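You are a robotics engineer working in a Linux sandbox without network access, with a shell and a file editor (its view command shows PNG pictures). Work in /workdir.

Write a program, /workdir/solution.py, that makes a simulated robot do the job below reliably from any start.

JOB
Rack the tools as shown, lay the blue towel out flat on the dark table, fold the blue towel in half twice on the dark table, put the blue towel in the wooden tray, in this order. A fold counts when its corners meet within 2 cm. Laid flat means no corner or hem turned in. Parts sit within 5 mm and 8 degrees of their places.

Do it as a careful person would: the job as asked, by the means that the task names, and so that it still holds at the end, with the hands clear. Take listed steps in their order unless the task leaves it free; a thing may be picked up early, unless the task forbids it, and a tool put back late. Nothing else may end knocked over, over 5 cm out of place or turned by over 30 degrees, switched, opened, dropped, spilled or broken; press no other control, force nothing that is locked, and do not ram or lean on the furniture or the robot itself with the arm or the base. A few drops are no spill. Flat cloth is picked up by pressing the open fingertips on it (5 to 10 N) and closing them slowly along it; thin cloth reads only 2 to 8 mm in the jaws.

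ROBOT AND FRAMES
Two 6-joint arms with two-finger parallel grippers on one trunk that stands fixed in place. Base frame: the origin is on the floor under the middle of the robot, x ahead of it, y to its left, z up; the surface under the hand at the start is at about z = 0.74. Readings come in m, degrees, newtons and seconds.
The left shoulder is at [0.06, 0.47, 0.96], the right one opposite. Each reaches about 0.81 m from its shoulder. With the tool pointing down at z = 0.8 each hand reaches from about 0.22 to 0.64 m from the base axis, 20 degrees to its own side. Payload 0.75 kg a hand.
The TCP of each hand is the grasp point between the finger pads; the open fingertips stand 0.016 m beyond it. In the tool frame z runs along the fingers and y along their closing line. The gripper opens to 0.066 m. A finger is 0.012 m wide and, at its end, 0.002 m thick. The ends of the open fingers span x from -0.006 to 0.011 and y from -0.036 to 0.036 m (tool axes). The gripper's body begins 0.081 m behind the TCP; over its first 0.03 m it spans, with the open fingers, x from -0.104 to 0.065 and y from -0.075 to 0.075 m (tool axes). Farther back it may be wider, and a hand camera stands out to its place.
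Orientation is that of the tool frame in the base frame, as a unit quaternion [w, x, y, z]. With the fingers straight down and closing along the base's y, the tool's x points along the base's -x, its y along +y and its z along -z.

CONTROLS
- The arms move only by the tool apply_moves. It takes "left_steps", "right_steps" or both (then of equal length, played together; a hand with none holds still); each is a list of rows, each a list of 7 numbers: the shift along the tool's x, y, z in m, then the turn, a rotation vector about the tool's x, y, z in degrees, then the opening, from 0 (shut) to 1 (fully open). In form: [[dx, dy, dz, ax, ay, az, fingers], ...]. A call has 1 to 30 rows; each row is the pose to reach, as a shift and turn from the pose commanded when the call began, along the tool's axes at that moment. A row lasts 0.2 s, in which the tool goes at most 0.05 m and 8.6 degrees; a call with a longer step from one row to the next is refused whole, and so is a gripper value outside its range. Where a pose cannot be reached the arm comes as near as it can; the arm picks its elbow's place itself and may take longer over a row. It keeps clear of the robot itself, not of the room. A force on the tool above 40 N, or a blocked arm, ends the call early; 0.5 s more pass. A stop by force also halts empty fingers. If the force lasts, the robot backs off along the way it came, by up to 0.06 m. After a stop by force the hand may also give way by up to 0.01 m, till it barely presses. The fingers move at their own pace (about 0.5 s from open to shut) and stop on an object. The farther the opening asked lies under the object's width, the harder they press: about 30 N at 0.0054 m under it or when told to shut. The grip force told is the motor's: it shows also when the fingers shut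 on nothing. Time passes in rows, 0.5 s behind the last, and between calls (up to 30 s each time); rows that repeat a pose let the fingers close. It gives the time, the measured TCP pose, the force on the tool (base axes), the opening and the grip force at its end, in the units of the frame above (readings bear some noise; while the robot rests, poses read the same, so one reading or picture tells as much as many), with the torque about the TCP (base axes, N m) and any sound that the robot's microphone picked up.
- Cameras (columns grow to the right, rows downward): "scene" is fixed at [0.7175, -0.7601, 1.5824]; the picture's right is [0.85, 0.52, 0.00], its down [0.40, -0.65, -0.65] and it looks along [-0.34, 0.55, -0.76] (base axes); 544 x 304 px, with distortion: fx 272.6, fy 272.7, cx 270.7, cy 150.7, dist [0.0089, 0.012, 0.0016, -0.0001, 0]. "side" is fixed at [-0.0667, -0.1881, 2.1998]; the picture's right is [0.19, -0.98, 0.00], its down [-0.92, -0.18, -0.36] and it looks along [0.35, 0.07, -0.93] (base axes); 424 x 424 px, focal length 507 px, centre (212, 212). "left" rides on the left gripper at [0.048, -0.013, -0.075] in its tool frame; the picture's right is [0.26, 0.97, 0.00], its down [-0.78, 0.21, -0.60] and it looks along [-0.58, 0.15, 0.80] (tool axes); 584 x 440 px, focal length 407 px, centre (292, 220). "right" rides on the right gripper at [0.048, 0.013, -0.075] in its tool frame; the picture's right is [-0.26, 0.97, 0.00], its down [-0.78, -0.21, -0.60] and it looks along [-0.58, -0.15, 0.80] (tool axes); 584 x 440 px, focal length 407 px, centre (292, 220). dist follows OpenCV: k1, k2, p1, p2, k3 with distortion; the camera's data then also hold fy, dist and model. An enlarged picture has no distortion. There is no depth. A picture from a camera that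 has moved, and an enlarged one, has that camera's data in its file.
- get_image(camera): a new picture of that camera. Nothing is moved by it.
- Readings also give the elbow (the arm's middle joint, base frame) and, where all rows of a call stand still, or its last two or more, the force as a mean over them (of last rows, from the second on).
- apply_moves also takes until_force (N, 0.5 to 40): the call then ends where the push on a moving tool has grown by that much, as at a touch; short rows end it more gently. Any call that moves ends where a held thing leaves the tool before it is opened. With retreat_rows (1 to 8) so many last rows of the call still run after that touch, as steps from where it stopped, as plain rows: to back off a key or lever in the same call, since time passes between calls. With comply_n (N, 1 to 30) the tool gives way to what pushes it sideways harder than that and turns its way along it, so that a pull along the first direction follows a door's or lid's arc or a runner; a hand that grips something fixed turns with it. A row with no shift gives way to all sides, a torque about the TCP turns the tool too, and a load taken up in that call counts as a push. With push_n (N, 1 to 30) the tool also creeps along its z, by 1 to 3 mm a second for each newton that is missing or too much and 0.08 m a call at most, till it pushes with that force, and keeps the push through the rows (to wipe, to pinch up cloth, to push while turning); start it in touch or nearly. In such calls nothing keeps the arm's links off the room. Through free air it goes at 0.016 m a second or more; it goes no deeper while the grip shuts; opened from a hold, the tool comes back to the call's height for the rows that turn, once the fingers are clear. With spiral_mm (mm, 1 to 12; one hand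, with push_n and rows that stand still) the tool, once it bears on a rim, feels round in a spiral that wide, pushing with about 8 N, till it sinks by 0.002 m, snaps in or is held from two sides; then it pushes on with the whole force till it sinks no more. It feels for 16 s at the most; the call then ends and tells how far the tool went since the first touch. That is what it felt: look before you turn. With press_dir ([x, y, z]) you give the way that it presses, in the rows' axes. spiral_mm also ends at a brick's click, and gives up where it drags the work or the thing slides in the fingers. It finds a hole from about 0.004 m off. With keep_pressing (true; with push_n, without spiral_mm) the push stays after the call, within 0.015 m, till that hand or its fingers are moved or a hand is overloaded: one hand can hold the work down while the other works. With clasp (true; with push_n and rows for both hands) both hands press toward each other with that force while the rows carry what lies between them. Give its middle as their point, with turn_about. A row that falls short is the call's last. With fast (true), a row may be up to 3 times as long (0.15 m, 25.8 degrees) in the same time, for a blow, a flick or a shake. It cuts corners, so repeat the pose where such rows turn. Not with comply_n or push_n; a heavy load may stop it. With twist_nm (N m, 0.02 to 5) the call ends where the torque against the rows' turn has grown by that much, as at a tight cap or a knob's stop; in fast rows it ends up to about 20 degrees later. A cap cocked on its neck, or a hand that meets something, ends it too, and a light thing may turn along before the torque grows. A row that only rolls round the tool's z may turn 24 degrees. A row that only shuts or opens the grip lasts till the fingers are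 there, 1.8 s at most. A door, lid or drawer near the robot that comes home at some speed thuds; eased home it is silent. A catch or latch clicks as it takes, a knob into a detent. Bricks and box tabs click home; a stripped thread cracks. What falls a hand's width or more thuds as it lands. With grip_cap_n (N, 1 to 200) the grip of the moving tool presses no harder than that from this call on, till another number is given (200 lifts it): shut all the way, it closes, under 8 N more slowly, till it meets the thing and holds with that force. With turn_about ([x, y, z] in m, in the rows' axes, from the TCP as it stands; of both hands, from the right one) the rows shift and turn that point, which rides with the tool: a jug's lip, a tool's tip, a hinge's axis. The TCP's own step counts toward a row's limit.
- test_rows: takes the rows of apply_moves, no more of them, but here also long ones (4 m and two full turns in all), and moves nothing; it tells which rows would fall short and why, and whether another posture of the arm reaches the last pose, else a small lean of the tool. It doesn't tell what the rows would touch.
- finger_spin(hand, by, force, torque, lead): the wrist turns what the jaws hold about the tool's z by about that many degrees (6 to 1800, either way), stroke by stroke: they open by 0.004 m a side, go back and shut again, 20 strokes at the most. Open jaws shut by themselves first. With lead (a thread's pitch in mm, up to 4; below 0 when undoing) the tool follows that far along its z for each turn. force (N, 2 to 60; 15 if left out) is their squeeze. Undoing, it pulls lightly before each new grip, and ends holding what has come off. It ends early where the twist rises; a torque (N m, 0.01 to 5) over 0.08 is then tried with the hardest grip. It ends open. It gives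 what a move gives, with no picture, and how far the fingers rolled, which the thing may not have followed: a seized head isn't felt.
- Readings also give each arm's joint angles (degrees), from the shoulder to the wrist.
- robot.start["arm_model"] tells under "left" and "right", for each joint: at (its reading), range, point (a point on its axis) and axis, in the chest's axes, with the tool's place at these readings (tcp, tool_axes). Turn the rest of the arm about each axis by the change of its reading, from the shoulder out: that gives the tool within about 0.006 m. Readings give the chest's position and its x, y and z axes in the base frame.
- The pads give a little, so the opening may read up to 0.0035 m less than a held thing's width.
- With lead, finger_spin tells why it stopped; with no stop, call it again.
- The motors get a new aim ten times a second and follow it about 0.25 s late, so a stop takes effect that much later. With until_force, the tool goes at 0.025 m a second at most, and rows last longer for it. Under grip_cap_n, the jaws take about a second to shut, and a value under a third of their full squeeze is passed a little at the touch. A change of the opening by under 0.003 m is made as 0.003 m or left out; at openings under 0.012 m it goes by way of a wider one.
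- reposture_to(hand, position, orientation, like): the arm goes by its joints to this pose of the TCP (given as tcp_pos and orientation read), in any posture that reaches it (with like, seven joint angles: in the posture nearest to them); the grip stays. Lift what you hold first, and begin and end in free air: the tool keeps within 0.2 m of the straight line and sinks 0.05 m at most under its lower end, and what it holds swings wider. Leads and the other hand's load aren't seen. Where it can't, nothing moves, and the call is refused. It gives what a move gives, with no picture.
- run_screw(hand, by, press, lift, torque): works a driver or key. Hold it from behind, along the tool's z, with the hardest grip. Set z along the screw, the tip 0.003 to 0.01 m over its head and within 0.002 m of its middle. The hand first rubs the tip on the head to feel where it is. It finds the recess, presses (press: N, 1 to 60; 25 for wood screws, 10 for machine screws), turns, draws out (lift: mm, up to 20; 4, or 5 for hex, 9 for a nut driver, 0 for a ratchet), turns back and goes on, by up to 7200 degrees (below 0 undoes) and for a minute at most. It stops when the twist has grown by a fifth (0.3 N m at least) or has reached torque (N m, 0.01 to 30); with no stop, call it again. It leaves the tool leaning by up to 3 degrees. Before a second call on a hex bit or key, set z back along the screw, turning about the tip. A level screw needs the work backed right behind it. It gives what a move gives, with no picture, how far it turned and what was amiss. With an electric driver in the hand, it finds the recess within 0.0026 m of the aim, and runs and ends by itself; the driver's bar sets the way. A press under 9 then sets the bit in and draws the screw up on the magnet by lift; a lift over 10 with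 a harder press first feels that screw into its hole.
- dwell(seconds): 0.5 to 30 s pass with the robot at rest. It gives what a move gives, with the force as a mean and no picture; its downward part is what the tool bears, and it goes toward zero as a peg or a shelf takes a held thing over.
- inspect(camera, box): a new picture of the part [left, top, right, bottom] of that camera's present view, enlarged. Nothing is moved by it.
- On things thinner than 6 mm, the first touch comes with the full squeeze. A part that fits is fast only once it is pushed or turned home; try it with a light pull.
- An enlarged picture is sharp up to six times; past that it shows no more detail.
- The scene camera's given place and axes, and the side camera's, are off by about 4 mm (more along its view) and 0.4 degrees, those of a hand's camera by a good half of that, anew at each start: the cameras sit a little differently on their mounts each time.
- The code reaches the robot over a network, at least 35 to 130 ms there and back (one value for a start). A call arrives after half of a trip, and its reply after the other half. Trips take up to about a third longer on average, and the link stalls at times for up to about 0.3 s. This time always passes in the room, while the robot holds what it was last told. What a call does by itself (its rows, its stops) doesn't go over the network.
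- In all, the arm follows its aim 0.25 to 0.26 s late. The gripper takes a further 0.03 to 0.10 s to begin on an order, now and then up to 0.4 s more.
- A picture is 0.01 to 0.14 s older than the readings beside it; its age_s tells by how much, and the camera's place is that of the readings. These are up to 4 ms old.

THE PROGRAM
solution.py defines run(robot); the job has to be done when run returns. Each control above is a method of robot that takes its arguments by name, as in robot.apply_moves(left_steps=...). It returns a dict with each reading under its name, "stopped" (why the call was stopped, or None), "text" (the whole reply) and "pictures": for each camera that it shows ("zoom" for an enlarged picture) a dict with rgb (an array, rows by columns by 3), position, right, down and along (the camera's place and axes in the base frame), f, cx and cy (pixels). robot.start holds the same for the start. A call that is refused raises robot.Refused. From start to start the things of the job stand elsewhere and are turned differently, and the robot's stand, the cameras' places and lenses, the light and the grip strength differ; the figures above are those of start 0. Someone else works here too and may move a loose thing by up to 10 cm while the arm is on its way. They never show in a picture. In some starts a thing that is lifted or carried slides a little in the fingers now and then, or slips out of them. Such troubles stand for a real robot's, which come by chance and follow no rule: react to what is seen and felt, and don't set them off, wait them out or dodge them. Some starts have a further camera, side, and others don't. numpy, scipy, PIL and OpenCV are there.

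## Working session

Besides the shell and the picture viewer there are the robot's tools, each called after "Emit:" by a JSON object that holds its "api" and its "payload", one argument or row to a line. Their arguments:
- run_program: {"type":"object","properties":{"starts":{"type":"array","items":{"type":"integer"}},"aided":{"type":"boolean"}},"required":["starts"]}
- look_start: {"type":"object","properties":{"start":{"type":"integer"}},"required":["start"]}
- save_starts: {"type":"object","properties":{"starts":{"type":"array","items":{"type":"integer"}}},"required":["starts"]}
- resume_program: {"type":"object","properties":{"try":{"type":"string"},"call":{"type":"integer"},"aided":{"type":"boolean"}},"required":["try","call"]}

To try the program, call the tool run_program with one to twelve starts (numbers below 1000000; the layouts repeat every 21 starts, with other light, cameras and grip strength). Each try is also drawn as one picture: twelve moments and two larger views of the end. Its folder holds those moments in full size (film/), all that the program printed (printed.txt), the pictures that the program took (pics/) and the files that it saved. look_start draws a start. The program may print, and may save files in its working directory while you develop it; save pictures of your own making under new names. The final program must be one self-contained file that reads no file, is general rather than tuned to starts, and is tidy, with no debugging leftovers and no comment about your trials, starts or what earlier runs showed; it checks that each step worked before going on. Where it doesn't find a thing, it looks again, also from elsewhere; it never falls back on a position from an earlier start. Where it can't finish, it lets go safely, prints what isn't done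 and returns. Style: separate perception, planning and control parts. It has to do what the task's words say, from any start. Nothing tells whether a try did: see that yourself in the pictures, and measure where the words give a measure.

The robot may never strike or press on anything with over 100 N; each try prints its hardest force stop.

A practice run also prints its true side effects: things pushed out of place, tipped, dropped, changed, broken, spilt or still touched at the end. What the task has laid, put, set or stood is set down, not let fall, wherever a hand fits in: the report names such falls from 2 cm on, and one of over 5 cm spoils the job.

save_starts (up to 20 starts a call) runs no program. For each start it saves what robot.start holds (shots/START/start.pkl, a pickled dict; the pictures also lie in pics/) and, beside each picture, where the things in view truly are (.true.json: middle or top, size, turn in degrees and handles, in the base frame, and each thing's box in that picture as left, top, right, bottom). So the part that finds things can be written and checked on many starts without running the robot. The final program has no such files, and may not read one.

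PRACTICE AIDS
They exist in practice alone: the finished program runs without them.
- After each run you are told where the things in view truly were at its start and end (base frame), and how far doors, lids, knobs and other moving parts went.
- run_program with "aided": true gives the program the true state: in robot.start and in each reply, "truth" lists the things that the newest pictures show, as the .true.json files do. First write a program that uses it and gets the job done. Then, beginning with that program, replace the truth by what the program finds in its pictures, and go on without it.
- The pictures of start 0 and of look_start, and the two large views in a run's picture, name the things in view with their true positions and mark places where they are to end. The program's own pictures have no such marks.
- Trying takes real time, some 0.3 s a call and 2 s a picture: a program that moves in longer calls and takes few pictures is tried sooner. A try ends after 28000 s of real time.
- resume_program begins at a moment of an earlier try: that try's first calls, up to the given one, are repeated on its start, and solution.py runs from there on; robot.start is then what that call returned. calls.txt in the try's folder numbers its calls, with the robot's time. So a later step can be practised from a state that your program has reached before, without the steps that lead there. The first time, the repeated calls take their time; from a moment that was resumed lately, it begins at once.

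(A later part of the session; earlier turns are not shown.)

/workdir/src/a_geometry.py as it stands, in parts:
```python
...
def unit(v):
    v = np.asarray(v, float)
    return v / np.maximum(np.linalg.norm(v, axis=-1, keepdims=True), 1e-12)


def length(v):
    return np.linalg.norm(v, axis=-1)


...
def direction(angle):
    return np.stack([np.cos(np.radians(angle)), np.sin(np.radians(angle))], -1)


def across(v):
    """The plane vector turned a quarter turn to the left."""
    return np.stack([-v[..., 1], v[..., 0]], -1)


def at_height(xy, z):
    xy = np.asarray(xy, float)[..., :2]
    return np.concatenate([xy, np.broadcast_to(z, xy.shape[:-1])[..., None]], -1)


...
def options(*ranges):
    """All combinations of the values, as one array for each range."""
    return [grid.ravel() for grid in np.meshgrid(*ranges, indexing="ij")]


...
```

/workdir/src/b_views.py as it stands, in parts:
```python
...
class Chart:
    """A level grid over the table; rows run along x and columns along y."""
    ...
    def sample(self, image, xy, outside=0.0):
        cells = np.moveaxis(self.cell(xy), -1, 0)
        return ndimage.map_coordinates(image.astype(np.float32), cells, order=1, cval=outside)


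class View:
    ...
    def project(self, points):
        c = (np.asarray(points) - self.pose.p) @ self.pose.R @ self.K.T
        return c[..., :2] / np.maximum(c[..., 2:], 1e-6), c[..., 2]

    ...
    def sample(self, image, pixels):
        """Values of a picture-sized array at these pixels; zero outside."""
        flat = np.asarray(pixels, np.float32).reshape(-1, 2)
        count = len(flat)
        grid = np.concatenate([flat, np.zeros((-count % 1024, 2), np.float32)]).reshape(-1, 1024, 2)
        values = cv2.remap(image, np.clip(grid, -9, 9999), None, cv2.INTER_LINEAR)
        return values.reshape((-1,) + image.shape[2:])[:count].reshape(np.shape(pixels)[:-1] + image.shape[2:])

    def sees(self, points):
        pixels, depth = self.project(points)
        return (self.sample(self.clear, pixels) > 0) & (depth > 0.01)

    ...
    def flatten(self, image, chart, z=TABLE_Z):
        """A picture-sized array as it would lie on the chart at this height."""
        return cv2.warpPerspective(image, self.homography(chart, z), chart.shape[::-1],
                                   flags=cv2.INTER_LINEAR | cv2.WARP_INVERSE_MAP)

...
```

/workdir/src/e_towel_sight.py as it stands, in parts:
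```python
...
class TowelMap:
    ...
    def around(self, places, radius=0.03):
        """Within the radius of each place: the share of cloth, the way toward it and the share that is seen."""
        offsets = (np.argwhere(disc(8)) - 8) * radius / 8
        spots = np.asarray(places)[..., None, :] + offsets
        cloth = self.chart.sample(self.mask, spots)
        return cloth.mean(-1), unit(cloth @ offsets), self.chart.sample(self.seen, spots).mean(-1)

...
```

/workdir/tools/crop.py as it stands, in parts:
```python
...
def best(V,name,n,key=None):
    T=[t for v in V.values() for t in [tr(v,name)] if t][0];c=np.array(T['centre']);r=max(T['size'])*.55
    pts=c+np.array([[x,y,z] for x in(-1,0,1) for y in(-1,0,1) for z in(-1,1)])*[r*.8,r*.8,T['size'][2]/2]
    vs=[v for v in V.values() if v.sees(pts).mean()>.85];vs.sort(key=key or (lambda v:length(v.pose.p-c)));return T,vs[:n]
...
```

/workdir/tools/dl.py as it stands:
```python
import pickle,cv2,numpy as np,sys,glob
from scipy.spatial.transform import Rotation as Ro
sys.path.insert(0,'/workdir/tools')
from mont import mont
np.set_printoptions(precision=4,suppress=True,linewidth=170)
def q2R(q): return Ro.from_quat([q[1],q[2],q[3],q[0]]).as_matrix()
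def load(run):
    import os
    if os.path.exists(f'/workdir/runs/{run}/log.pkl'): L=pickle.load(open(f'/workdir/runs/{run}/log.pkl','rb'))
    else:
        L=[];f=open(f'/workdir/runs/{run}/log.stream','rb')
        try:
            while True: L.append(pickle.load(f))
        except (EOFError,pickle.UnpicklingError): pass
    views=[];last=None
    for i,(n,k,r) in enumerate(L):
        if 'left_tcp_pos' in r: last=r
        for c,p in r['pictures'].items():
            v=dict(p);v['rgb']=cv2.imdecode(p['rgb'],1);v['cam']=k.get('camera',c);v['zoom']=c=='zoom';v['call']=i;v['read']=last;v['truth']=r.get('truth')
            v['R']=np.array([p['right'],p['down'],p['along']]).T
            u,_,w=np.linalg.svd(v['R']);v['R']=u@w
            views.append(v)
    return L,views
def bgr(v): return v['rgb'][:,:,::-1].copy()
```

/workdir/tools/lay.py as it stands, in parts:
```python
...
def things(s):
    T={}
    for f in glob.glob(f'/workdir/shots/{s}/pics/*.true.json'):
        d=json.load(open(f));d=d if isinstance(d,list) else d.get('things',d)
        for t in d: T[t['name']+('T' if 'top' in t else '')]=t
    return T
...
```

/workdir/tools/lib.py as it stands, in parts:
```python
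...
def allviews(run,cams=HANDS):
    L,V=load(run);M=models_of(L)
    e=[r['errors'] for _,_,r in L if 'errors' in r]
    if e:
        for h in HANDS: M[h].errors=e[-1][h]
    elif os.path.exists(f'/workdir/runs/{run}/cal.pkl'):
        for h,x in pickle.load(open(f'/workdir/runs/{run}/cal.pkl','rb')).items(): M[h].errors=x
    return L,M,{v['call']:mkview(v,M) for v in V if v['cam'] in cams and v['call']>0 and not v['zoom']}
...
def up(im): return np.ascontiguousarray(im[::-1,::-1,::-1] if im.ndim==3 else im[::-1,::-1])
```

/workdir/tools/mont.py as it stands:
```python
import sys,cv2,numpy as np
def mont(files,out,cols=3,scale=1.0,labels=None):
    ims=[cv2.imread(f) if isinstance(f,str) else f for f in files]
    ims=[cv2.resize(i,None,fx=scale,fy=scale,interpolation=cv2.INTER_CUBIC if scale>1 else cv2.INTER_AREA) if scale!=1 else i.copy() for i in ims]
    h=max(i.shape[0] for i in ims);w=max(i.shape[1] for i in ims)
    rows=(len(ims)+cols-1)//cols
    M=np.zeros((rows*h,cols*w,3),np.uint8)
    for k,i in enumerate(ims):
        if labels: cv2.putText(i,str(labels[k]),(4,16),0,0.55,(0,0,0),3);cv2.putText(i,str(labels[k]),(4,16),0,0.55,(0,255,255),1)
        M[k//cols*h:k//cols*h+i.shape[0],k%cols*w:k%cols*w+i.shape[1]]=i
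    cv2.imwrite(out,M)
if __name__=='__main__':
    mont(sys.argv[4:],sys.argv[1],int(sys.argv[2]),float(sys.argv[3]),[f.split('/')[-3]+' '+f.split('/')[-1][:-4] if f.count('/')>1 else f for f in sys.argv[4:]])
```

```bash
cd /workdir && cat src/h_towel_plan.py src/e_towel_sight.py; cat tools/lib.py tools/crop.py tools/lay.py tools/o.sh tools/sh.py tools/build.sh
```

```text
# ======================================================================================
# Planning: where and how to work the towel
# ======================================================================================

PINCH_OPENING = 0.056
CLOTH_SQUEEZE = 15.0
GRIP_DEPTH = 0.082  # from a corner's tip to the inner finger
GRIP_MIDDLE = GRIP_DEPTH - PINCH_OPENING / 2
TILT_CREEP = 0.00012  # for each degree of tilt, pressed fingers end so much farther out
GRIP_INSET = GRIP_DEPTH * np.sqrt(0.5)
BEFORE_TABLE = TABLE_FRONT - 0.04  # cloth that hangs here is wiped straight by the table's edge as it is drawn on

# A posture on the cloth, and the side (along the tool's y) of the inner finger.
Pinch = namedtuple("Pinch", "posture inner cost")


def beyond_reach(planner, places, reach):
    return np.maximum(length(places - planner.model.shoulder[:2]) - reach, 0.0)


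def plan_lane(planners, room):
    """A free strip along which the right hand can draw out the towel: where its tip is to end, and the direction."""
    x, y, angle = options(np.arange(0.33, 0.44, 0.01), np.arange(-0.12, 0.20, 0.01), np.arange(-60.0, -19.0, 5.0))
    tip, way = np.stack([x, y], -1), direction(angle)
    entry = tip - way * ((x - BEFORE_TABLE) / way[:, 0])[:, None]
    strip = entry[:, None] + np.linspace(0.0, 1.0, 14)[:, None] * (tip + 0.39 * way - entry)[:, None]
    cost = np.maximum(0.10 - room.distance(at_height(strip, TABLE_Z), ["base plate"]), 0.0).max(-1)
    cost += 2.0 * (beyond_reach(planners["right"], entry, 0.70) + beyond_reach(planners["right"], strip[:, -1], 0.66)
                   + beyond_reach(planners["left"], tip + 0.06 * way, 0.58))
    best = np.argmin(cost + 0.01 * np.abs(angle + 45.0) / 20 + 0.05 * length(tip - [0.36, 0.04]))
    return tip[best], way[best]


def laying_cost(planners, room, centre, way, depth, width, inset):
    """How awkward it is to draw cloth of this size to each place, with the hands so far in from its far corners."""
    half = np.array([depth, width]) / 2
    entry = centre - way * ((centre[:, 0] - TABLE_FRONT) / way[:, 0])[:, None]
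    cost = 2.0 * room.crowding(centre, way, half, 0.04) + 0.5 * room.crowding(entry, np.tile([1.0, 0.0], (len(way), 1)), (0.06, half[1]), 0.03)
    cost += (np.maximum(TABLE_FRONT + 0.03 - centre[:, 0] + np.abs(way) @ half, 0.0) / 0.025) ** 2
    for hand in HANDS:
        hold = centre + (half[0] - inset) * way + SIDE[hand] * (half[1] - inset) * across(way)
        cost += (beyond_reach(planners[hand], hold, 0.56) / 0.06) ** 2 + room.crowding(hold, way, 0.0, 0.10, over=0.85)
    return cost


def plan_spot(planners, room):
    """Middle of the place for the flat towel, and the way from its near to its far long edge."""
    x, y, angle = options(np.arange(0.40, 0.51, 0.005), np.arange(-0.20, 0.16, 0.01), np.arange(-30.0, 31.0, 5.0))
    centre, way = np.stack([x, y], -1), direction(angle)
    cost = laying_cost(planners, room, centre, way, TOWEL_SHORT + 0.01, TOWEL_LONG + 0.01, GRIP_INSET)
    cost += 0.1 * room.crowding(centre, way, (0.75 * TOWEL_SHORT, TOWEL_LONG / 2), 0.08)
    best = np.argmin(cost + 0.05 * np.abs(angle) / 30 + 0.2 * length(centre - [0.43, -0.02]))
    return centre[best], way[best]


def pinch_choices(planner, places, inward, cost=0.0, later_turn=0.0, slack=25.0, anchored=False, z=CLOTH_Z, **how):
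    """Postures for a pinch at one of the places that closes about along the inward way, the best first.

    The fingers start either side of the place and meet there; if anchored, they meet where the inner one starts.
    """
    places, inward = np.atleast_2d(places), np.atleast_2d(inward)
    index, flip, off, tilt = options(np.arange(len(places)), (-90.0, 90.0), np.unique(np.linspace(-slack, slack, 11)), np.arange(-24.0, 43.0, 6.0))
    closing = bearing(inward)[index] + off
    follow = direction(closing) * anchored * PINCH_OPENING / 2
    creep = direction(closing + flip) * TILT_CREEP * tilt[:, None]
    poses = tool_at(at_height(places[index] - creep, z), attitude(closing + flip, tilt))
    roll = wrap(closing + flip - planner.model.heading(places[index]))
    cost = (np.broadcast_to(cost, len(places))[index] + np.abs(off) / 20 + np.abs(tilt) / 30 + np.abs(roll) / 200
            + np.maximum(np.maximum(np.abs(roll), np.abs(roll + later_turn)) - 110.0, 0.0) / 20)
    cost += 10.0 * (planner.usable(Pose(poses.p + at_height(follow, 0.0), poses.R))[1] < 0)
    return [Pinch(choice.posture, -np.sign(flip[choice.index]), choice.cost)
            for choice in planner.ranked(poses, cost, gap=0.006, most=40, opening=PINCH_OPENING, touch_table=True, **how)]


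def plan_pinches(planners, places, **how):
    """A Pinch for each hand at its (places, inward ways[, cost, later turn]), or None."""
    return choose_together(planners, {hand: pinch_choices(planners[hand], *place, **how) for hand, place in places.items()})


def hold_choices(planner, place, yaw, slack, upright):
    """Postures with the fingertips at the place and about this yaw; if upright, both tips are at the same height."""
    heading, now = planner.model.heading(place), planner.arm.aim.R[:, 2]
    off, toward, angle = options(np.linspace(-slack, slack, 5), (0.0, 180.0) if upright else np.arange(-80.0, 81.0, 20.0), np.arange(0.0, 100.0, 6.0))
    poses = tool_at(place, tipped(yaw + off, toward + (yaw + off if upright else heading), angle))
    cost = np.abs(off) / 15 + angle / 40 + length(poses.R[:, :, 2] - now) * 2.0
    return planner.ranked(poses, cost, gap=0.005, most=60, touch_table=True, other=False)


def plan_holds(planners, places, yaws, upright=False):
    """Postures in which the hands hold the cloth at these places."""
    for slack, level in ((10.0, upright), (10.0, False), (60.0, False)):
        found = choose_together(planners, {hand: hold_choices(planners[hand], places[hand], yaw, slack, level) for hand, yaw in yaws.items()})
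        if found is not None:
            return {hand: choice.posture for hand, choice in found.items()}
    note("no hold", places, yaws, {h: len(hold_choices(planners[h], places[h], yaws[h], 60.0, False)) for h in yaws})  #DEV
    raise Trouble("the arms cannot hold the towel there")


def plan_strip(planners, room):
    """Middle of the place for the once folded towel, and the way from its open edge to its fold.

    Both hands have to reach its middle line, one behind the other, also if it comes to lie a little off.
    """
    x, y, angle = options(np.arange(0.35, 0.47, 0.01), np.arange(-0.14, 0.15, 0.01), np.arange(-40.0, 41.0, 5.0))
    centre, way = np.stack([x, y], -1), direction(angle)
    cost = laying_cost(planners, room, centre, way, TOWEL_SHORT / 2 + 0.01, TOWEL_LONG + 0.01, 0.025)
    far_side = np.where(y + 0.003 * angle > 0, 1.0, -1.0)
    for hand in HANDS:
        cost += (beyond_reach(planners[hand], centre + (0.05 * SIDE[hand] * far_side)[:, None] * way, 0.53) / 0.05) ** 2
    cost += (np.maximum(30.0 - angle * far_side, 0.0) / 25) ** 2
    for i in np.argsort(cost)[:60]:
        side = far_side[i] * 0.045 * way[i]
        if all(plan_pinches(planners, {hand: (centre[i] + off + SIDE[hand] * side, across(way[i])) for hand in HANDS}, slack=0.0, other=False)
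               for off in ([0.015, 0.015], [0.015, -0.015])):
            return centre[i], way[i]
    return centre[np.argmin(cost)], way[np.argmin(cost)]


def plan_packet(planners, room):
    """Middle of the place for the twice folded towel, which is drawn straight ahead, and the right hand takes from there."""
    centre = np.stack(options([0.38], np.arange(-0.12, 0.10, 0.01)), -1)
    cost = laying_cost(planners, room, centre, np.tile([1.0, 0.0], (len(centre), 1)), TOWEL_LONG / 2, TOWEL_SHORT / 2 + 0.04, 0.04)
    return centre[np.argmin(cost + (beyond_reach(planners["right"], centre + [TOWEL_LONG / 4, 0.0], 0.54) / 0.05) ** 2)]


# ======================================================================================
# Perception: the towel
# ======================================================================================

TOWEL_LONG, TOWEL_SHORT = 0.365, 0.265
TOWEL_DIAGONAL = float(np.hypot(TOWEL_LONG, TOWEL_SHORT))
CLOTH_Z = TABLE_Z + 0.002


def disc(radius):
    return cv2.getStructuringElement(cv2.MORPH_ELLIPSE, (2 * int(round(radius)) + 1,) * 2)


def largest_part(mask):
    labels, count = ndimage.label(mask)
    return labels == 1 + np.argmax(np.bincount(labels.ravel())[1:]) if count else mask > 0


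def warmth(view):
    """Logarithm of red over blue at each pixel."""
    rgb = cv2.GaussianBlur(view.rgb.astype(np.float32), (0, 0), 0.6) + 8.0
    return np.log(rgb[..., 0] / rgb[..., 2])


def blue_part(view):
    rgb = cv2.GaussianBlur(view.rgb.astype(np.float32), (0, 0), 1.0)
    blue = (warmth(view) < -0.1) & (rgb[..., 2] > rgb[..., 1]) & (rgb[..., 2] > 35)
    return cv2.morphologyEx(blue.astype(np.uint8), cv2.MORPH_OPEN, disc(1))


def cloth_part(view, distance):
    """Pixels of the towel where it lies about so far off against the table, and how white each pixel is (0 to 1)."""
    per_metre = view.K[0, 0] / distance
    blue, warm = blue_part(view), warmth(view)
    body = cv2.morphologyEx(blue, cv2.MORPH_CLOSE, disc(0.008 * per_metre))
    near = cv2.dilate(body, disc(0.010 * per_metre))
    stripes = (cv2.erode(body - blue, disc(1)) & view.clear) > 0
    ground = ((cv2.dilate(near, disc(0.015 * per_metre)) - near) & view.clear) > 0
    if stripes.sum() < 20 or ground.sum() < 20:
        return body, np.zeros_like(warm)
    white = np.median(warm[stripes])
    pale = warm < (white + np.median(warm[ground])) / 2
    darkest = cv2.erode(cv2.GaussianBlur(warm, (0, 0), 1.0), disc(0.009 * per_metre))
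    return (cv2.morphologyEx(body | (near & pale), cv2.MORPH_OPEN, disc(1)),
            np.clip((warm - darkest) / np.maximum(white - darkest, 0.08), 0.0, 1.0))


def way_to_stripe(views, place, way):
    """How far along the way from this place the nearest white stripe lies; None if none shows."""
    steps = np.arange(-0.05, 0.05, 0.0005)
    spots = at_height(place + steps[:, None, None] * way + np.linspace(-0.008, 0.012, 6)[:, None] * across(way), CLOTH_Z)
    view = max(views, key=lambda v: v.sees(spots).mean())
    profile = view.sample(warmth(view), view.project(spots)[0]).mean(1)
    ridge = ndimage.gaussian_filter1d(profile, 5.0) - ndimage.gaussian_filter1d(profile, 25.0)
    best = np.argmax(ridge * (np.abs(steps) < 0.021))
    return steps[best] if view.sees(spots[max(best - 20, 0):best + 20]).mean() > 0.9 and abs(steps[best]) < 0.02 else None


Tip = namedtuple("Tip", "place inward angle")
Corner = namedtuple("Corner", "place inward long_edge flaw")
Hem = namedtuple("Hem", "ends length")
Rectangle = namedtuple("Rectangle", "centre axes size")


class TowelMap:
    """The towel's outline on the table, from one or more views."""

    def __init__(self, views, z=CLOTH_Z, chart=Chart((0.20, -0.90), (1.0, 0.55), 0.0015)):
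        self.views, self.chart = views, chart
        votes, weights = np.zeros((2,) + chart.shape, np.float32)
        self.whiteness, best = np.zeros((2,) + chart.shape, np.float32)
        places = chart.places()
        for view in views:
            height = view.pose.p[2] - z
            weight = view.coverage(chart, z, 0.5) * (height ** 2 / (height ** 2 + length(places - view.pose.p[:2]) ** 2)) ** 4
            cloth, whiteness = cloth_part(view, 1.15 * height)
            votes += weight * view.flatten(cloth * 255, chart, z) / 255.0
            self.whiteness[weight > best] = view.flatten(whiteness, chart, z)[weight > best]
            best = np.maximum(best, weight)
            weights += weight
        self.seen = weights > 0
        self.mask = ndimage.binary_fill_holes(largest_part(votes > 0.55 * weights))
        self.area = self.mask.sum() * chart.step ** 2
        self.found = self.area > 0.001
        if self.found:
            contour = max(cv2.findContours(self.mask.astype(np.uint8), cv2.RETR_EXTERNAL, cv2.CHAIN_APPROX_NONE)[0], key=len)
            self.outline = chart.place(contour[:, 0, ::-1])
            self.centre = places[self.mask].mean(0)

    def unseen_rim(self):
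        """Places next to the outline that no view shows."""
        rim = cv2.dilate(self.mask.astype(np.uint8), disc(5)) > 0
        return self.chart.place(np.argwhere(rim & ~self.seen))

    def around(self, places, radius=0.03):
        """Within the radius of each place: the share of cloth, the way toward it and the share that is seen."""
        offsets = (np.argwhere(disc(8)) - 8) * radius / 8
        spots = np.asarray(places)[..., None, :] + offsets
        cloth = self.chart.sample(self.mask, spots)
        return cloth.mean(-1), unit(cloth @ offsets), self.chart.sample(self.seen, spots).mean(-1)

    def tips(self):
        """The pointed places of the outline that are in full view, sharpest first."""
        share, inward, seen = self.around(self.outline)
        share = ndimage.gaussian_filter1d(share, 1.5, mode="wrap")
        peaks = (share == ndimage.minimum_filter1d(share, int(0.04 / self.chart.step), mode="wrap")) & (share < 0.42) & (seen > 0.8)
        return sorted((Tip(self.outline[i], inward[i], 360.0 * share[i]) for i in np.flatnonzero(peaks)), key=lambda c: c.angle)

    def tip_near(self, place, reach):
        return min((c for c in self.tips() if length(c.place - place) < reach), key=lambda c: length(c.place - place), default=None)

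    def stripes_near(self, place):
        """The direction of the stripes on the cloth round this place."""
        chart = Chart.around(place, 0.045, 0.001)
        inside = cv2.erode((self.chart.sample(self.mask, chart.places()) > 0.9).astype(np.uint8), disc(3))
        total = 0j
        for view in self.views:
            shade = cv2.GaussianBlur(view.flatten(warmth(view), chart, CLOTH_Z), (0, 0), 1.0)
            slope = np.gradient(shade, axis=0) + 1j * np.gradient(shade, axis=1)
            total += (slope ** 2)[(inside & cv2.erode(view.coverage(chart).astype(np.uint8), disc(3))) > 0].sum()
        return across(direction(np.degrees(np.angle(total)) / 2))

    def corner(self, tip):
        """The tip as a corner of the towel. Its flaw is under 1 if it looks like a true one that lies flat."""
        first = np.argmin(length(self.outline - tip.place))
        middles, edges, crooked = [], [], []
        for step in (1, -1):
            run = self.outline[(first + step * np.arange(45)) % len(self.outline)]
            run = run[np.abs(length(run - tip.place) - 0.029) < 0.021]
            if len(run) < 5:
                return Corner(tip.place, tip.inward, across(tip.inward), np.inf)
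            middles.append(run.mean(0))
            edge = np.linalg.svd(run - middles[-1])[2][0]
            edges.append(edge * np.sign(edge @ (middles[-1] - tip.place)))
            crooked.append(np.std(run @ across(edge)))
        normals = across(np.array(edges))
        meeting = np.linalg.lstsq(normals, (normals * middles).sum(1), rcond=None)[0]
        stripes = self.stripes_near(tip.place + 0.035 * tip.inward)
        skew = np.abs(normals @ stripes)
        flaws = (abs(edges[0] @ edges[1]) / 0.3, skew.min() / 0.25, length(meeting - tip.place) / 0.008, max(crooked) / 0.0018)
        return Corner(meeting if flaws[2] < 1 else tip.place, unit(edges[0] + edges[1]), edges[np.argmin(skew)], max(flaws))

    def corners(self):
        return [self.corner(tip) for tip in self.tips()]

    def hems(self):
        """The stretches of the outline where a long edge lies open: a stripe runs along it at a set depth."""
        rim = ndimage.gaussian_filter1d(self.outline, 2.0, axis=0, mode="wrap")
        along = unit(np.roll(rim, -5, 0) - np.roll(rim, 5, 0))
        inward = across(along) * np.sign(self.chart.sample(self.mask, rim + 0.006 * across(along)).mean() - 0.5)
        depths = np.arange(0.001, 0.028, 0.001)
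        white = self.chart.sample(self.whiteness, rim[:, None] + depths[:, None] * inward[:, None]) > 0.5
        deepest = (white * depths).max(1)
        corners = [c for c in self.corners() if c.flaw < 1.3]
        hems = [Hem([a, b], length(a.place - b.place)) for a, b in combinations(corners, 2)
                if abs(length(a.place - b.place) - TOWEL_LONG) < 0.03
                and min(a.long_edge @ unit(b.place - a.place), b.long_edge @ unit(a.place - b.place)) > 0.9
                and across(a.long_edge) @ a.inward * (across(b.long_edge) @ b.inward) < 0]
        for low, high in ((0.0015, 0.008), (0.0095, 0.018)):
            good = ndimage.median_filter((deepest > low) & (deepest < high), 25, mode="wrap")
            order = np.roll(np.arange(len(rim)), -np.argmin(good))
            for (part,) in ndimage.find_objects(ndimage.label(good[order])[0]):
                run = order[part]
                if len(run) < 60:
                    continue
                ends = []
                for piece in (run[:24], run[:-25:-1]):
                    edge = unit(rim[piece[-1]] - rim[piece[6]])
                    rough = Corner(rim[piece[0]], unit(edge + unit(inward[piece[6:]].mean(0))), edge, 2.0)
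                    ends.append(next((c for c in corners if length(c.place - rough.place) < 0.035 and c.long_edge @ edge > 0.9), rough))
                line = np.concatenate([[ends[0].place], rim[run[20:-20:10]], [ends[1].place]])
                hems.append(Hem(ends, length(np.diff(line, axis=0)).sum()))
        return hems

    def gaps(self, places):
        """How far these places are from the outline."""
        return length(np.asarray(places)[..., None, :] - self.outline).min(-1)

    def misfit(self, size):
        """How far the outline is from being a rectangle of this size, the longer side first."""
        box = self.rectangle()
        return max(np.abs(box.size - size).max(), self.gaps(box.centre + (square_rim(21) * box.size) @ box.axes).max())

    def is_flat(self, shortfall):
        """Whether the whole towel shows, with four square corners and edges that lack no more than so much."""
        box = self.rectangle()
        corners = self.outline[((self.outline - box.centre) @ box.axes.T @ [[1, 1, -1, -1], [1, -1, -1, 1]]).argmax(0)]
        share, _, seen = self.around(corners, 0.02)
        edges = length(corners - np.roll(corners, -1, 0)) - [TOWEL_SHORT, TOWEL_LONG] * 2
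        return self.area > 0.96 * TOWEL_LONG * TOWEL_SHORT and share.max() < 0.375 and seen.min() > 0.75 and edges.min() > -shortfall

    def middle_line(self, place, way):
        """The middle of the cloth on the line through this place."""
        steps = np.arange(-0.25, 0.25, 0.001)
        line = place + steps[:, None] * way
        cloth = self.chart.sample(self.mask, line[:, None] + np.linspace(-0.015, 0.015, 7)[:, None] * across(way)).mean(1)
        return cloth @ line / cloth.sum()

    def middle_from_stripe(self, way):
        """How far along the way the towel's middle line lies from the stripe next to it."""
        found = [way_to_stripe(self.views, self.middle_line(self.centre + side * across(way), way), way) for side in np.linspace(-0.1, 0.1, 7)]
        return np.clip(-np.median([step for step in found if step is not None] or 0.0), -0.004, 0.004)

    def rectangle(self):
        """The smallest rectangle round the outline; its first axis is the longer one."""
        centre, size, angle = cv2.minAreaRect(self.outline.astype(np.float32))
        if size[0] < size[1]:
            size, angle = size[::-1], angle + 90.0
        return Rectangle(np.array(centre), turn(2, angle)[:2, :2].T, np.array(size))


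import sys,glob,os
os.environ.setdefault('OMP_NUM_THREADS','1');os.environ.setdefault('OPENBLAS_NUM_THREADS','1')
sys.path.insert(0,'/workdir/tools')
from dl import *
for f in sorted(glob.glob('/workdir/src/*.py')): exec(compile(open(f).read(),f,'exec'))
def start_of(L):
    s=dict(L[0][2]);s['pictures']={c:{**p,'rgb':cv2.imdecode(p['rgb'],1)} for c,p in s['pictures'].items()};return s
def models_of(L):
    s=start_of(L);return {h:ArmModel(h,s) for h in HANDS}
def mkview(v,models):
    h=v['cam'];V=View(v,models.get(h),v['read'][h+'_gripper_width'] if h in HANDS else 0);V.call=v['call'];V.cam=h;V.truth=v.get('truth');V.read=v['read'];return V

def allviews(run,cams=HANDS):
    L,V=load(run);M=models_of(L)
    e=[r['errors'] for _,_,r in L if 'errors' in r]
    if e:
        for h in HANDS: M[h].errors=e[-1][h]
    elif os.path.exists(f'/workdir/runs/{run}/cal.pkl'):
        for h,x in pickle.load(open(f'/workdir/runs/{run}/cal.pkl','rb')).items(): M[h].errors=x
    return L,M,{v['call']:mkview(v,M) for v in V if v['cam'] in cams and v['call']>0 and not v['zoom']}
def tr(v,name):
    for t in v.truth or []:
        if t['name']==name and 'top' not in t: return t
def up(im): return np.ascontiguousarray(im[::-1,::-1,::-1] if im.ndim==3 else im[::-1,::-1])
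import sys
from lib import *
# crop.py run name n size : best n views of a thing, upright crops
def best(V,name,n,key=None):
    T=[t for v in V.values() for t in [tr(v,name)] if t][0];c=np.array(T['centre']);r=max(T['size'])*.55
    pts=c+np.array([[x,y,z] for x in(-1,0,1) for y in(-1,0,1) for z in(-1,1)])*[r*.8,r*.8,T['size'][2]/2]
    vs=[v for v in V.values() if v.sees(pts).mean()>.85];vs.sort(key=key or (lambda v:length(v.pose.p-c)));return T,vs[:n]
def cam_at(v,c,r,px):
    z=unit(c-v.pose.p);x=unit(np.cross(z,UP));R=np.stack([x,np.cross(z,x),z],1);f=px/2/(r/length(c-v.pose.p));K=np.array([[f,0,px/2],[0,f,px/2],[0,0,1]])
    H=v.K@v.pose.R.T@R@np.linalg.inv(K);return cv2.warpPerspective(v.rgb,H,(px,px),flags=cv2.INTER_CUBIC|cv2.WARP_INVERSE_MAP),lambda P:(lambda q:q[...,:2]/q[...,2:])((P-v.pose.p)@R@K.T)
if __name__=='__main__':
  ims=[];lab=[];px=int(sys.argv[2])
  for a in sys.argv[3:]:
    run,names,n=a.split(':');L,M,V=allviews(run)
    for name in names.split(','):
        T,vs=best(V,name,int(n))
        for v in vs:
            c=np.array(T['centre']);ims.append(cam_at(v,c,max(T['size'])*.68,px)[0][:,:,::-1]);d=c-v.pose.p;lab.append('%d %.2f %d'%(v.call,length(d),np.degrees(np.arccos(-unit(d)[2]))))
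  mont(ims,'/workdir/view/a.png',int(sys.argv[1]),1,lab)
import json,glob,numpy as np,cv2
from mont import mont
def things(s):
    T={}
    for f in glob.glob(f'/workdir/shots/{s}/pics/*.true.json'):
        d=json.load(open(f));d=d if isinstance(d,list) else d.get('things',d)
        for t in d: T[t['name']+('T' if 'top' in t else '')]=t
    return T
if __name__=='__main__':
  print(things(0))
#!/bin/bash
for r in "$@"; do echo "== $r"; grep -v -E "pressed|matches|^  File|^    |hung${X:+|$X}" /workdir/runs/$r/o.txt | sed -E 's/array\(//g; s/np.float[0-9]+//g; s/ +/ /g; s/([0-9]\.[0-9]{3})[0-9]+/\1/g; s/ pos \[[^]]*\] lag \[[^]]*\]//; s/(place|inward|long_edge|flaw)=//g; s/Corner//g; s/\[ /[/g; s/[(),]//g; s/0\.([0-9])/.\1/g; s/ 74[012]\]/]/g; s/^\[([0-9]+) [0-9]+s\] pinched/~/; s/right/R/g; s/left/L/g' | cut -c1-${W:-170} | awk '/^~/{printf "%s ",$0;next}{print}'; done
import sys
from lib import *
# usage: sh.py cols scale run:calls,... ...
cols=int(sys.argv[1]);sc=float(sys.argv[2]);ims=[];lab=[]
for a in sys.argv[3:]:
    run,calls=a.split(':');L,M,V=allviews(run,('left','right','scene','side'));S=[]
    for c in calls.split(','):
        if '-' in c: a,b=c.split('-');S+=range(int(a),int(b or 9999)+1)
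        else: S.append(int(c))
    for c in S:
        if c not in V: continue
        v=V[c];im=v.rgb.copy();t=tr(v,'blue towel');hand=v.cam in HANDS
        im=up(im) if hand else im[:,:,::-1].copy()
        if t and not os.environ.get('NOT'):
            for k,p in enumerate(t['own_corners']):
                q,d=v.project(np.array(p))
                if d<=0.01: continue
                q=np.array(v.size)-1-q if hand else q;q=tuple(int(x) for x in q);cv2.circle(im,q,4,(0,0,255),1);cv2.putText(im,str(k),(q[0]+5,q[1]),0,.5,(0,0,255),1)
        ims.append(im);lab.append(f"{run.split('start')[1]}:{c} {v.cam}")
mont(ims,'/workdir/view/a.png',cols,sc,lab)
#!/bin/bash
cd /workdir; (echo 'import os;os.environ["OMP_NUM_THREADS"]=os.environ["OPENBLAS_NUM_THREADS"]="1"'; cat src/*.py exp/dev.py exp/dev2.py exp/dev3.py "$@") > solution.py; python3 -m py_compile solution.py
python3 tools/lint.py solution.py; echo -n 0 > exp/counter
```

```bash
cd /workdir/tools && cat > st.py <<'E'
from lib import *
from crop import best
from lay import things
run=sys.argv[1];L,M,V=allviews(run)
T,vs=best(V,'tool stand',12);print(T)
c=np.array(T['centre']);ch=Chart.around(c,.125,.0005)
# height of the top face by agreement of yellow edge maps
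for z in np.arange(.765,.795,.002):
    G=[]
    for v in vs:
        g=cv2.GaussianBlur(v.rgb.astype(np.float32).mean(2),(0,0),.8);f=v.flatten(g,ch,z);f=cv2.GaussianBlur(f,(0,0),1.5);e=np.hypot(*np.gradient(f));G.append(e/e.std())
    print('%.3f'%z,(np.mean(G,0)**2).mean().round(3),end='; ')
ims=[]
z=float(sys.argv[2])
for v in vs[:5]:
    ims.append(up(v.flatten(v.rgb,ch,z)))
ims.append(up(np.median([v.flatten(v.rgb,ch,z) for v in vs],0).astype(np.uint8)))
mont(ims,'/workdir/view/a.png',3,1,[str(v.call) for v in vs[:5]]+['med'])
E
python3 st.py 004_start0 0.776; python3 -c "
from lay import things
T=things(0)
for k,t in T.items(): print(k,{a:b for a,b in t.items() if a not in ('name','box')})"
```

```text
{'name': 'tool stand', 'centre': [0.554, 0.269, 0.766], 'size': [0.2, 0.096, 0.053], 'yaw': 87.0, 'tilt': 0, 'foot_top_z': [0.74, 0.793]}
0.765 0.813; 0.767 0.843; 0.769 0.871; 0.771 0.89; 0.773 0.888; 0.775 0.859; 0.777 0.816; 0.779 0.772; 0.781 0.736; 0.783 0.707; 0.785 0.687; 0.787 0.669; 0.789 0.655; 0.791 0.644; 0.793 0.632; 0.795 0.622; tool stand {'centre': [0.554, 0.269, 0.766], 'size': [0.2, 0.096, 0.053], 'yaw': 87.0, 'tilt': 0, 'foot_top_z': [0.74, 0.793]}
small shaker {'centre': [0.391, 0.386, 0.789], 'size': [0.06, 0.06, 0.098], 'yaw': 84.0, 'tilt': 0, 'foot_top_z': [0.74, 0.838]}
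copper jigger {'centre': [0.427, 0.275, 0.776], 'size': [0.044, 0.044, 0.073], 'yaw': -155.0, 'tilt': 0, 'foot_top_z': [0.74, 0.813]}
walnut muddler {'centre': [0.436, 0.089, 0.816], 'size': [0.03, 0.03, 0.152], 'yaw': 58.0, 'tilt': 0, 'foot_top_z': [0.74, 0.892]}
short bar spoon {'centre': [0.296, 0.269, 0.757], 'size': [0.187, 0.023, 0.011], 'yaw': -87.0, 'tilt': 0, 'foot_top_z': [0.751, 0.762]}
strainer top {'centre': [0.337, 0.116, 0.764], 'size': [0.065, 0.065, 0.048], 'yaw': -5.0, 'tilt': 0, 'foot_top_z': [0.74, 0.788]}
shaker cap {'centre': [0.588, 0.047, 0.751], 'size': [0.036, 0.036, 0.023], 'yaw': -72.0, 'tilt': 0, 'foot_top_z': [0.74, 0.763]}
blue towel {'centre': [0.646, -0.452, 0.76], 'corners': [[0.538, -0.458, 0.744], [0.584, -0.558, 0.741], [0.74, -0.441, 0.753], [0.738, -0.41, 0.745]], 'top_z': 0.797, 'own_corners': [[0.686, -0.499, 0.745], [0.738, -0.41, 0.745], [0.731, -0.408, 0.767], [0.584, -0.558, 0.741]], 'lies_open': 0.22}
dark tableT {'top': [0.63, -0.1, 0.74], 'size': [1.48, 0.74], 'yaw': -90.0}
wooden trayT {'top': [0.37, -0.467, 0.746], 'size': [0.238, 0.188], 'yaw': -88.0}
spoon rest {'centre': [0.296, 0.274, 0.748], 'size': [0.09, 0.028, 0.016], 'yaw': -87.0, 'tilt': 0, 'foot_top_z': [0.74, 0.756]}
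wooden tray {'centre': [0.37, -0.467, 0.755], 'size': [0.25, 0.2, 0.03], 'yaw': -88.0, 'tilt': 0, 'foot_top_z': [0.74, 0.77]}
```

View /workdir/view/a.png

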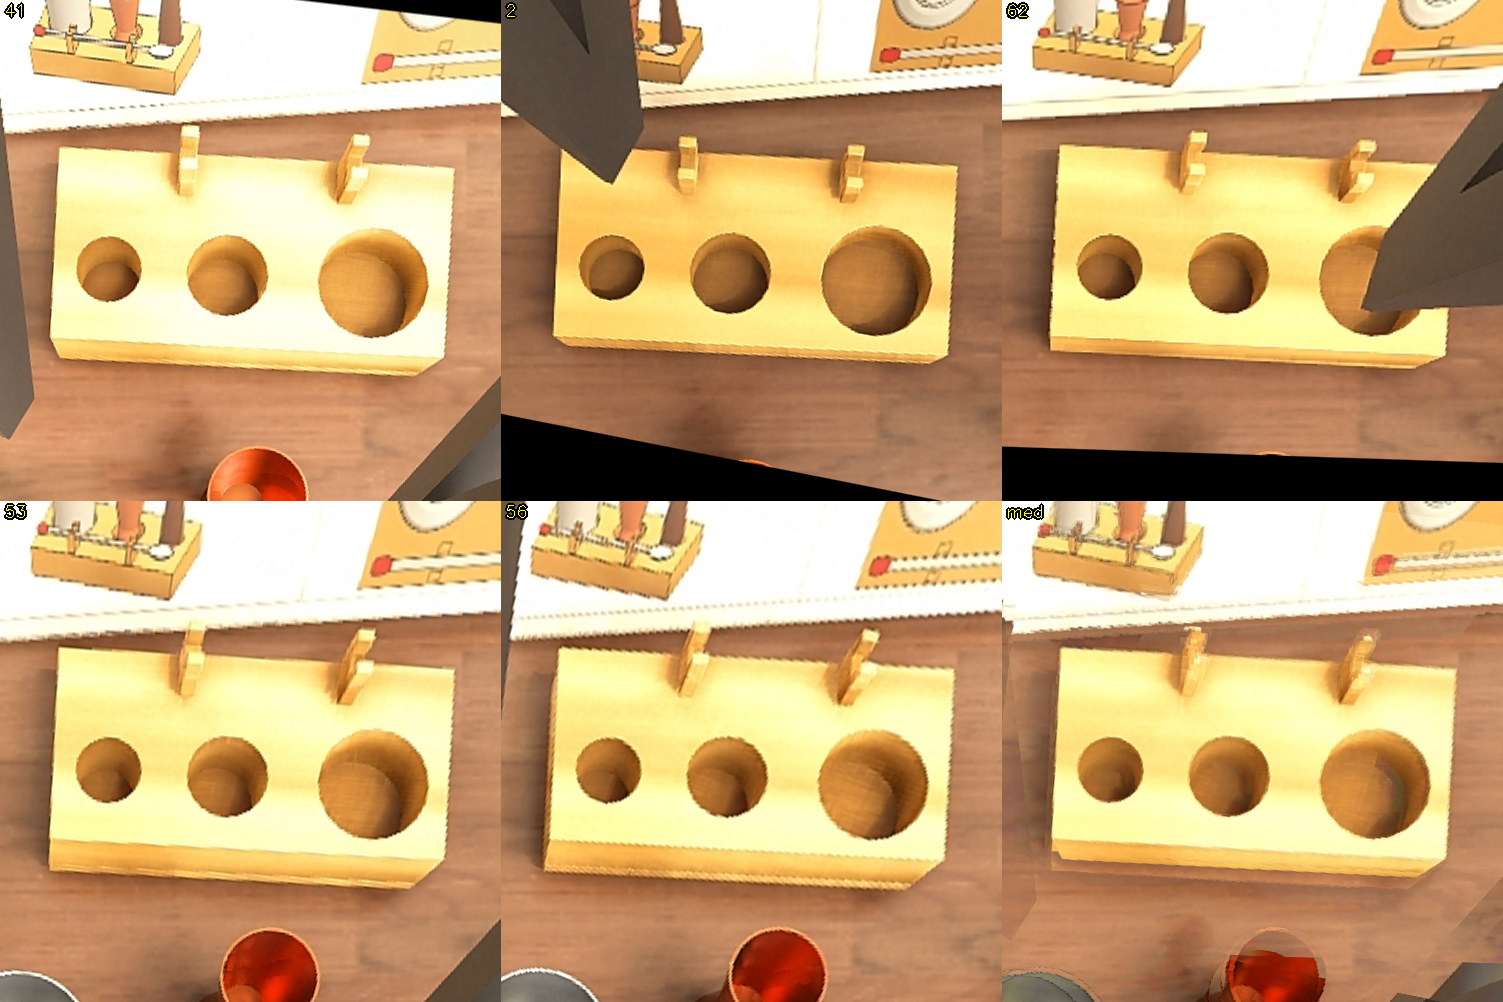

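```bash
cd /workdir/tools && cat > rg.py <<'E'
from lib import *
from crop import best
# ring scan: score of circle (r,z) round a fitted centre over all views
def grads(v,s=.7):
    g=cv2.GaussianBlur(np.sqrt(v.rgb.astype(np.float32)+8),(0,0),s)
    return np.dstack([cv2.Sobel(g,cv2.CV_32F,1,0)/8,cv2.Sobel(g,cv2.CV_32F,0,1)/8])
def ring_score(v,G,c,r,z,n=72):
    a=np.arange(n)*360/n;d=direction(a)
    P=at_height(c+np.asarray(r)[...,None,None]*d,np.asarray(z)[...,None]);Q=P+1e-3*at_height(across(d),0)
    p=v.project(P)[0];nrm=across(unit(v.project(Q)[0]-p))
    gx=v.sample(G[...,:3].copy(),p);gy=v.sample(G[...,3:].copy(),p)
    e=length(gx*nrm[...,:1]+gy*nrm[...,1:]);t=length(-gx*nrm[...,1:]+gy*nrm[...,:1])
    return (np.tanh(np.maximum(e-t,0)/.6)*v.sees(P)).mean(-1)
if __name__=='__main__':
  ims=[];lab=[]
  for run in sys.argv[1].split(','):
   L,M,V=allviews(run)
   for name,(r0,z0) in {'small shaker':(.0293,.838),'copper jigger':(.0215,.813),'walnut muddler':(.015,.742),'strainer top':(.014,.788),'shaker cap':(.017,.762)}.items():
    T,vs=best(V,name,16);c=np.array(T['centre'][:2]);G=[grads(v) for v in vs]
    best_=None
    for step in (.0012,.0003):
        off=np.stack(options(np.arange(-7,8)*step,np.arange(-7,8)*step),-1)
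        sc=sum(np.array([ring_score(v,g,(c+off)[:,None],np.full(len(off),r0+dr),np.full(len(off),z0+dz),36) for dr in(-.0007,0,.0007) for dz in (0,)]) for v,g in zip(vs,G)).mean(0)
        c=c+off[np.argmax(sc)]
    rr,zz=np.meshgrid(np.arange(0,.04,.0004),np.arange(.735,T['foot_top_z'][1]+.008,.0005)[::-1])
    S=sum(ring_score(v,g,c,rr,zz) for v,g in zip(vs,G))/len(vs)
    pk=(S==ndimage.maximum_filter(S,(7,5)))&(S>.45*S.max());o=np.argsort(-S[pk])[:9]
    print(name,len(vs),((c-T['centre'][:2])*1e3).round(1),[(round(rr[pk][i]*1e3,1),round((zz[pk][i]-.74)*1e3,1),round(S[pk][i],2)) for i in o].__repr__().replace('np.float64','').replace('np.float32','').replace('(','').replace(')),',';').replace(')',''))
    ims.append(cv2.applyColorMap(cv2.resize((S/S.max()*255).astype(np.uint8),None,fx=2.4,fy=3,interpolation=cv2.INTER_CUBIC),cv2.COLORMAP_INFERNO));lab.append(name)
  H=max(i.shape[0] for i in ims);cv2.imwrite('/workdir/view/a.png',np.hstack([np.vstack([np.zeros((H-i.shape[0],i.shape[1],3),np.uint8),i]) for i in ims[:5]]))
E
time python3 rg.py 004_start0,004_start4
```

```text
small shaker 3 [-0.9 -3.6] [30.4, 97.5, 0.98; 30.0, 94.0, 0.96; 28.8, 97.0, 0.95; 24.0, 2.5, 0.48; 18.4, 24.5, 0.45; 26.8, 77.0, 0.45; 19.2, 21.0, 0.45; 18.0, 27.5, 0.45]
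copper jigger 8 [ 0.3 -2.7] [20.8, 71.5, 0.95; 19.2, -2.0, 0.62; 10.8, 31.5, 0.52]
walnut muddler 2 [ 0.9 -2.7] [11.2, 143.0, 0.62; 14.0, -1.0, 0.55; 6.0, 152.0, 0.45; 11.6, 117.0, 0.38; 0.0, 144.5, 0.38; 15.2, 36.0, 0.36; 18.4, 11.0, 0.35; 13.2, 138.0, 0.35; 12.0, 122.5, 0.34]
strainer top 1 [3.3 6.3] [28.0, 38.0, 0.73; 26.8, 36.5, 0.71; 29.2, 32.5, 0.66; 14.8, 50.0, 0.62; 14.0, 47.0, 0.62; 30.8, 23.0, 0.61; 3.6, 27.5, 0.61; 15.2, 53.0, 0.6; 25.2, 45.0, 0.59]
shaker cap 8 [ 1.5 -0.3] [17.2, 22.5, 0.9; 17.2, 0.5, 0.48; 0.0, 4.0, 0.43; 13.6, -5.0, 0.41]
small shaker 5 [ 3. -3.] [30.4, 97.5, 0.89; 24.0, -1.0, 0.41]
copper jigger 4 [ 3.  -2.4] [20.8, 72.0, 0.95; 11.2, 31.5, 0.55; 10.8, 26.0, 0.54; 11.2, 28.0, 0.54; 19.6, 2.5, 0.49]Traceback (most recent call last):
  File "/workdir/tools/rg.py", line 23, in <module>
    sc=sum(np.array([ring_score(v,g,(c+off)[:,None],np.full(len(off),r0+dr),np.full(len(off),z0+dz),36) for dr in(-.0007,0,.0007) for dz in (0,)]) for v,g in zip(vs,G)).mean(0)
       ^^^^^^^^^^^^^^^^^^^^^^^^^^^^^^^^^^^^^^^^^^^^^^^^^^^^^^^^^^^^^^^^^^^^^^^^^^^^^^^^^^^^^^^^^^^^^^^^^^^^^^^^^^^^^^^^^^^^^^^^^^^^^^^^^^^^^^^^^^^^^^^^^^^^^^^^^^^^^^^^^^^^^^
AttributeError: 'int' object has no attribute 'mean'

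real	0m11.403s
user	0m10.412s
sys	0m1.368s
```

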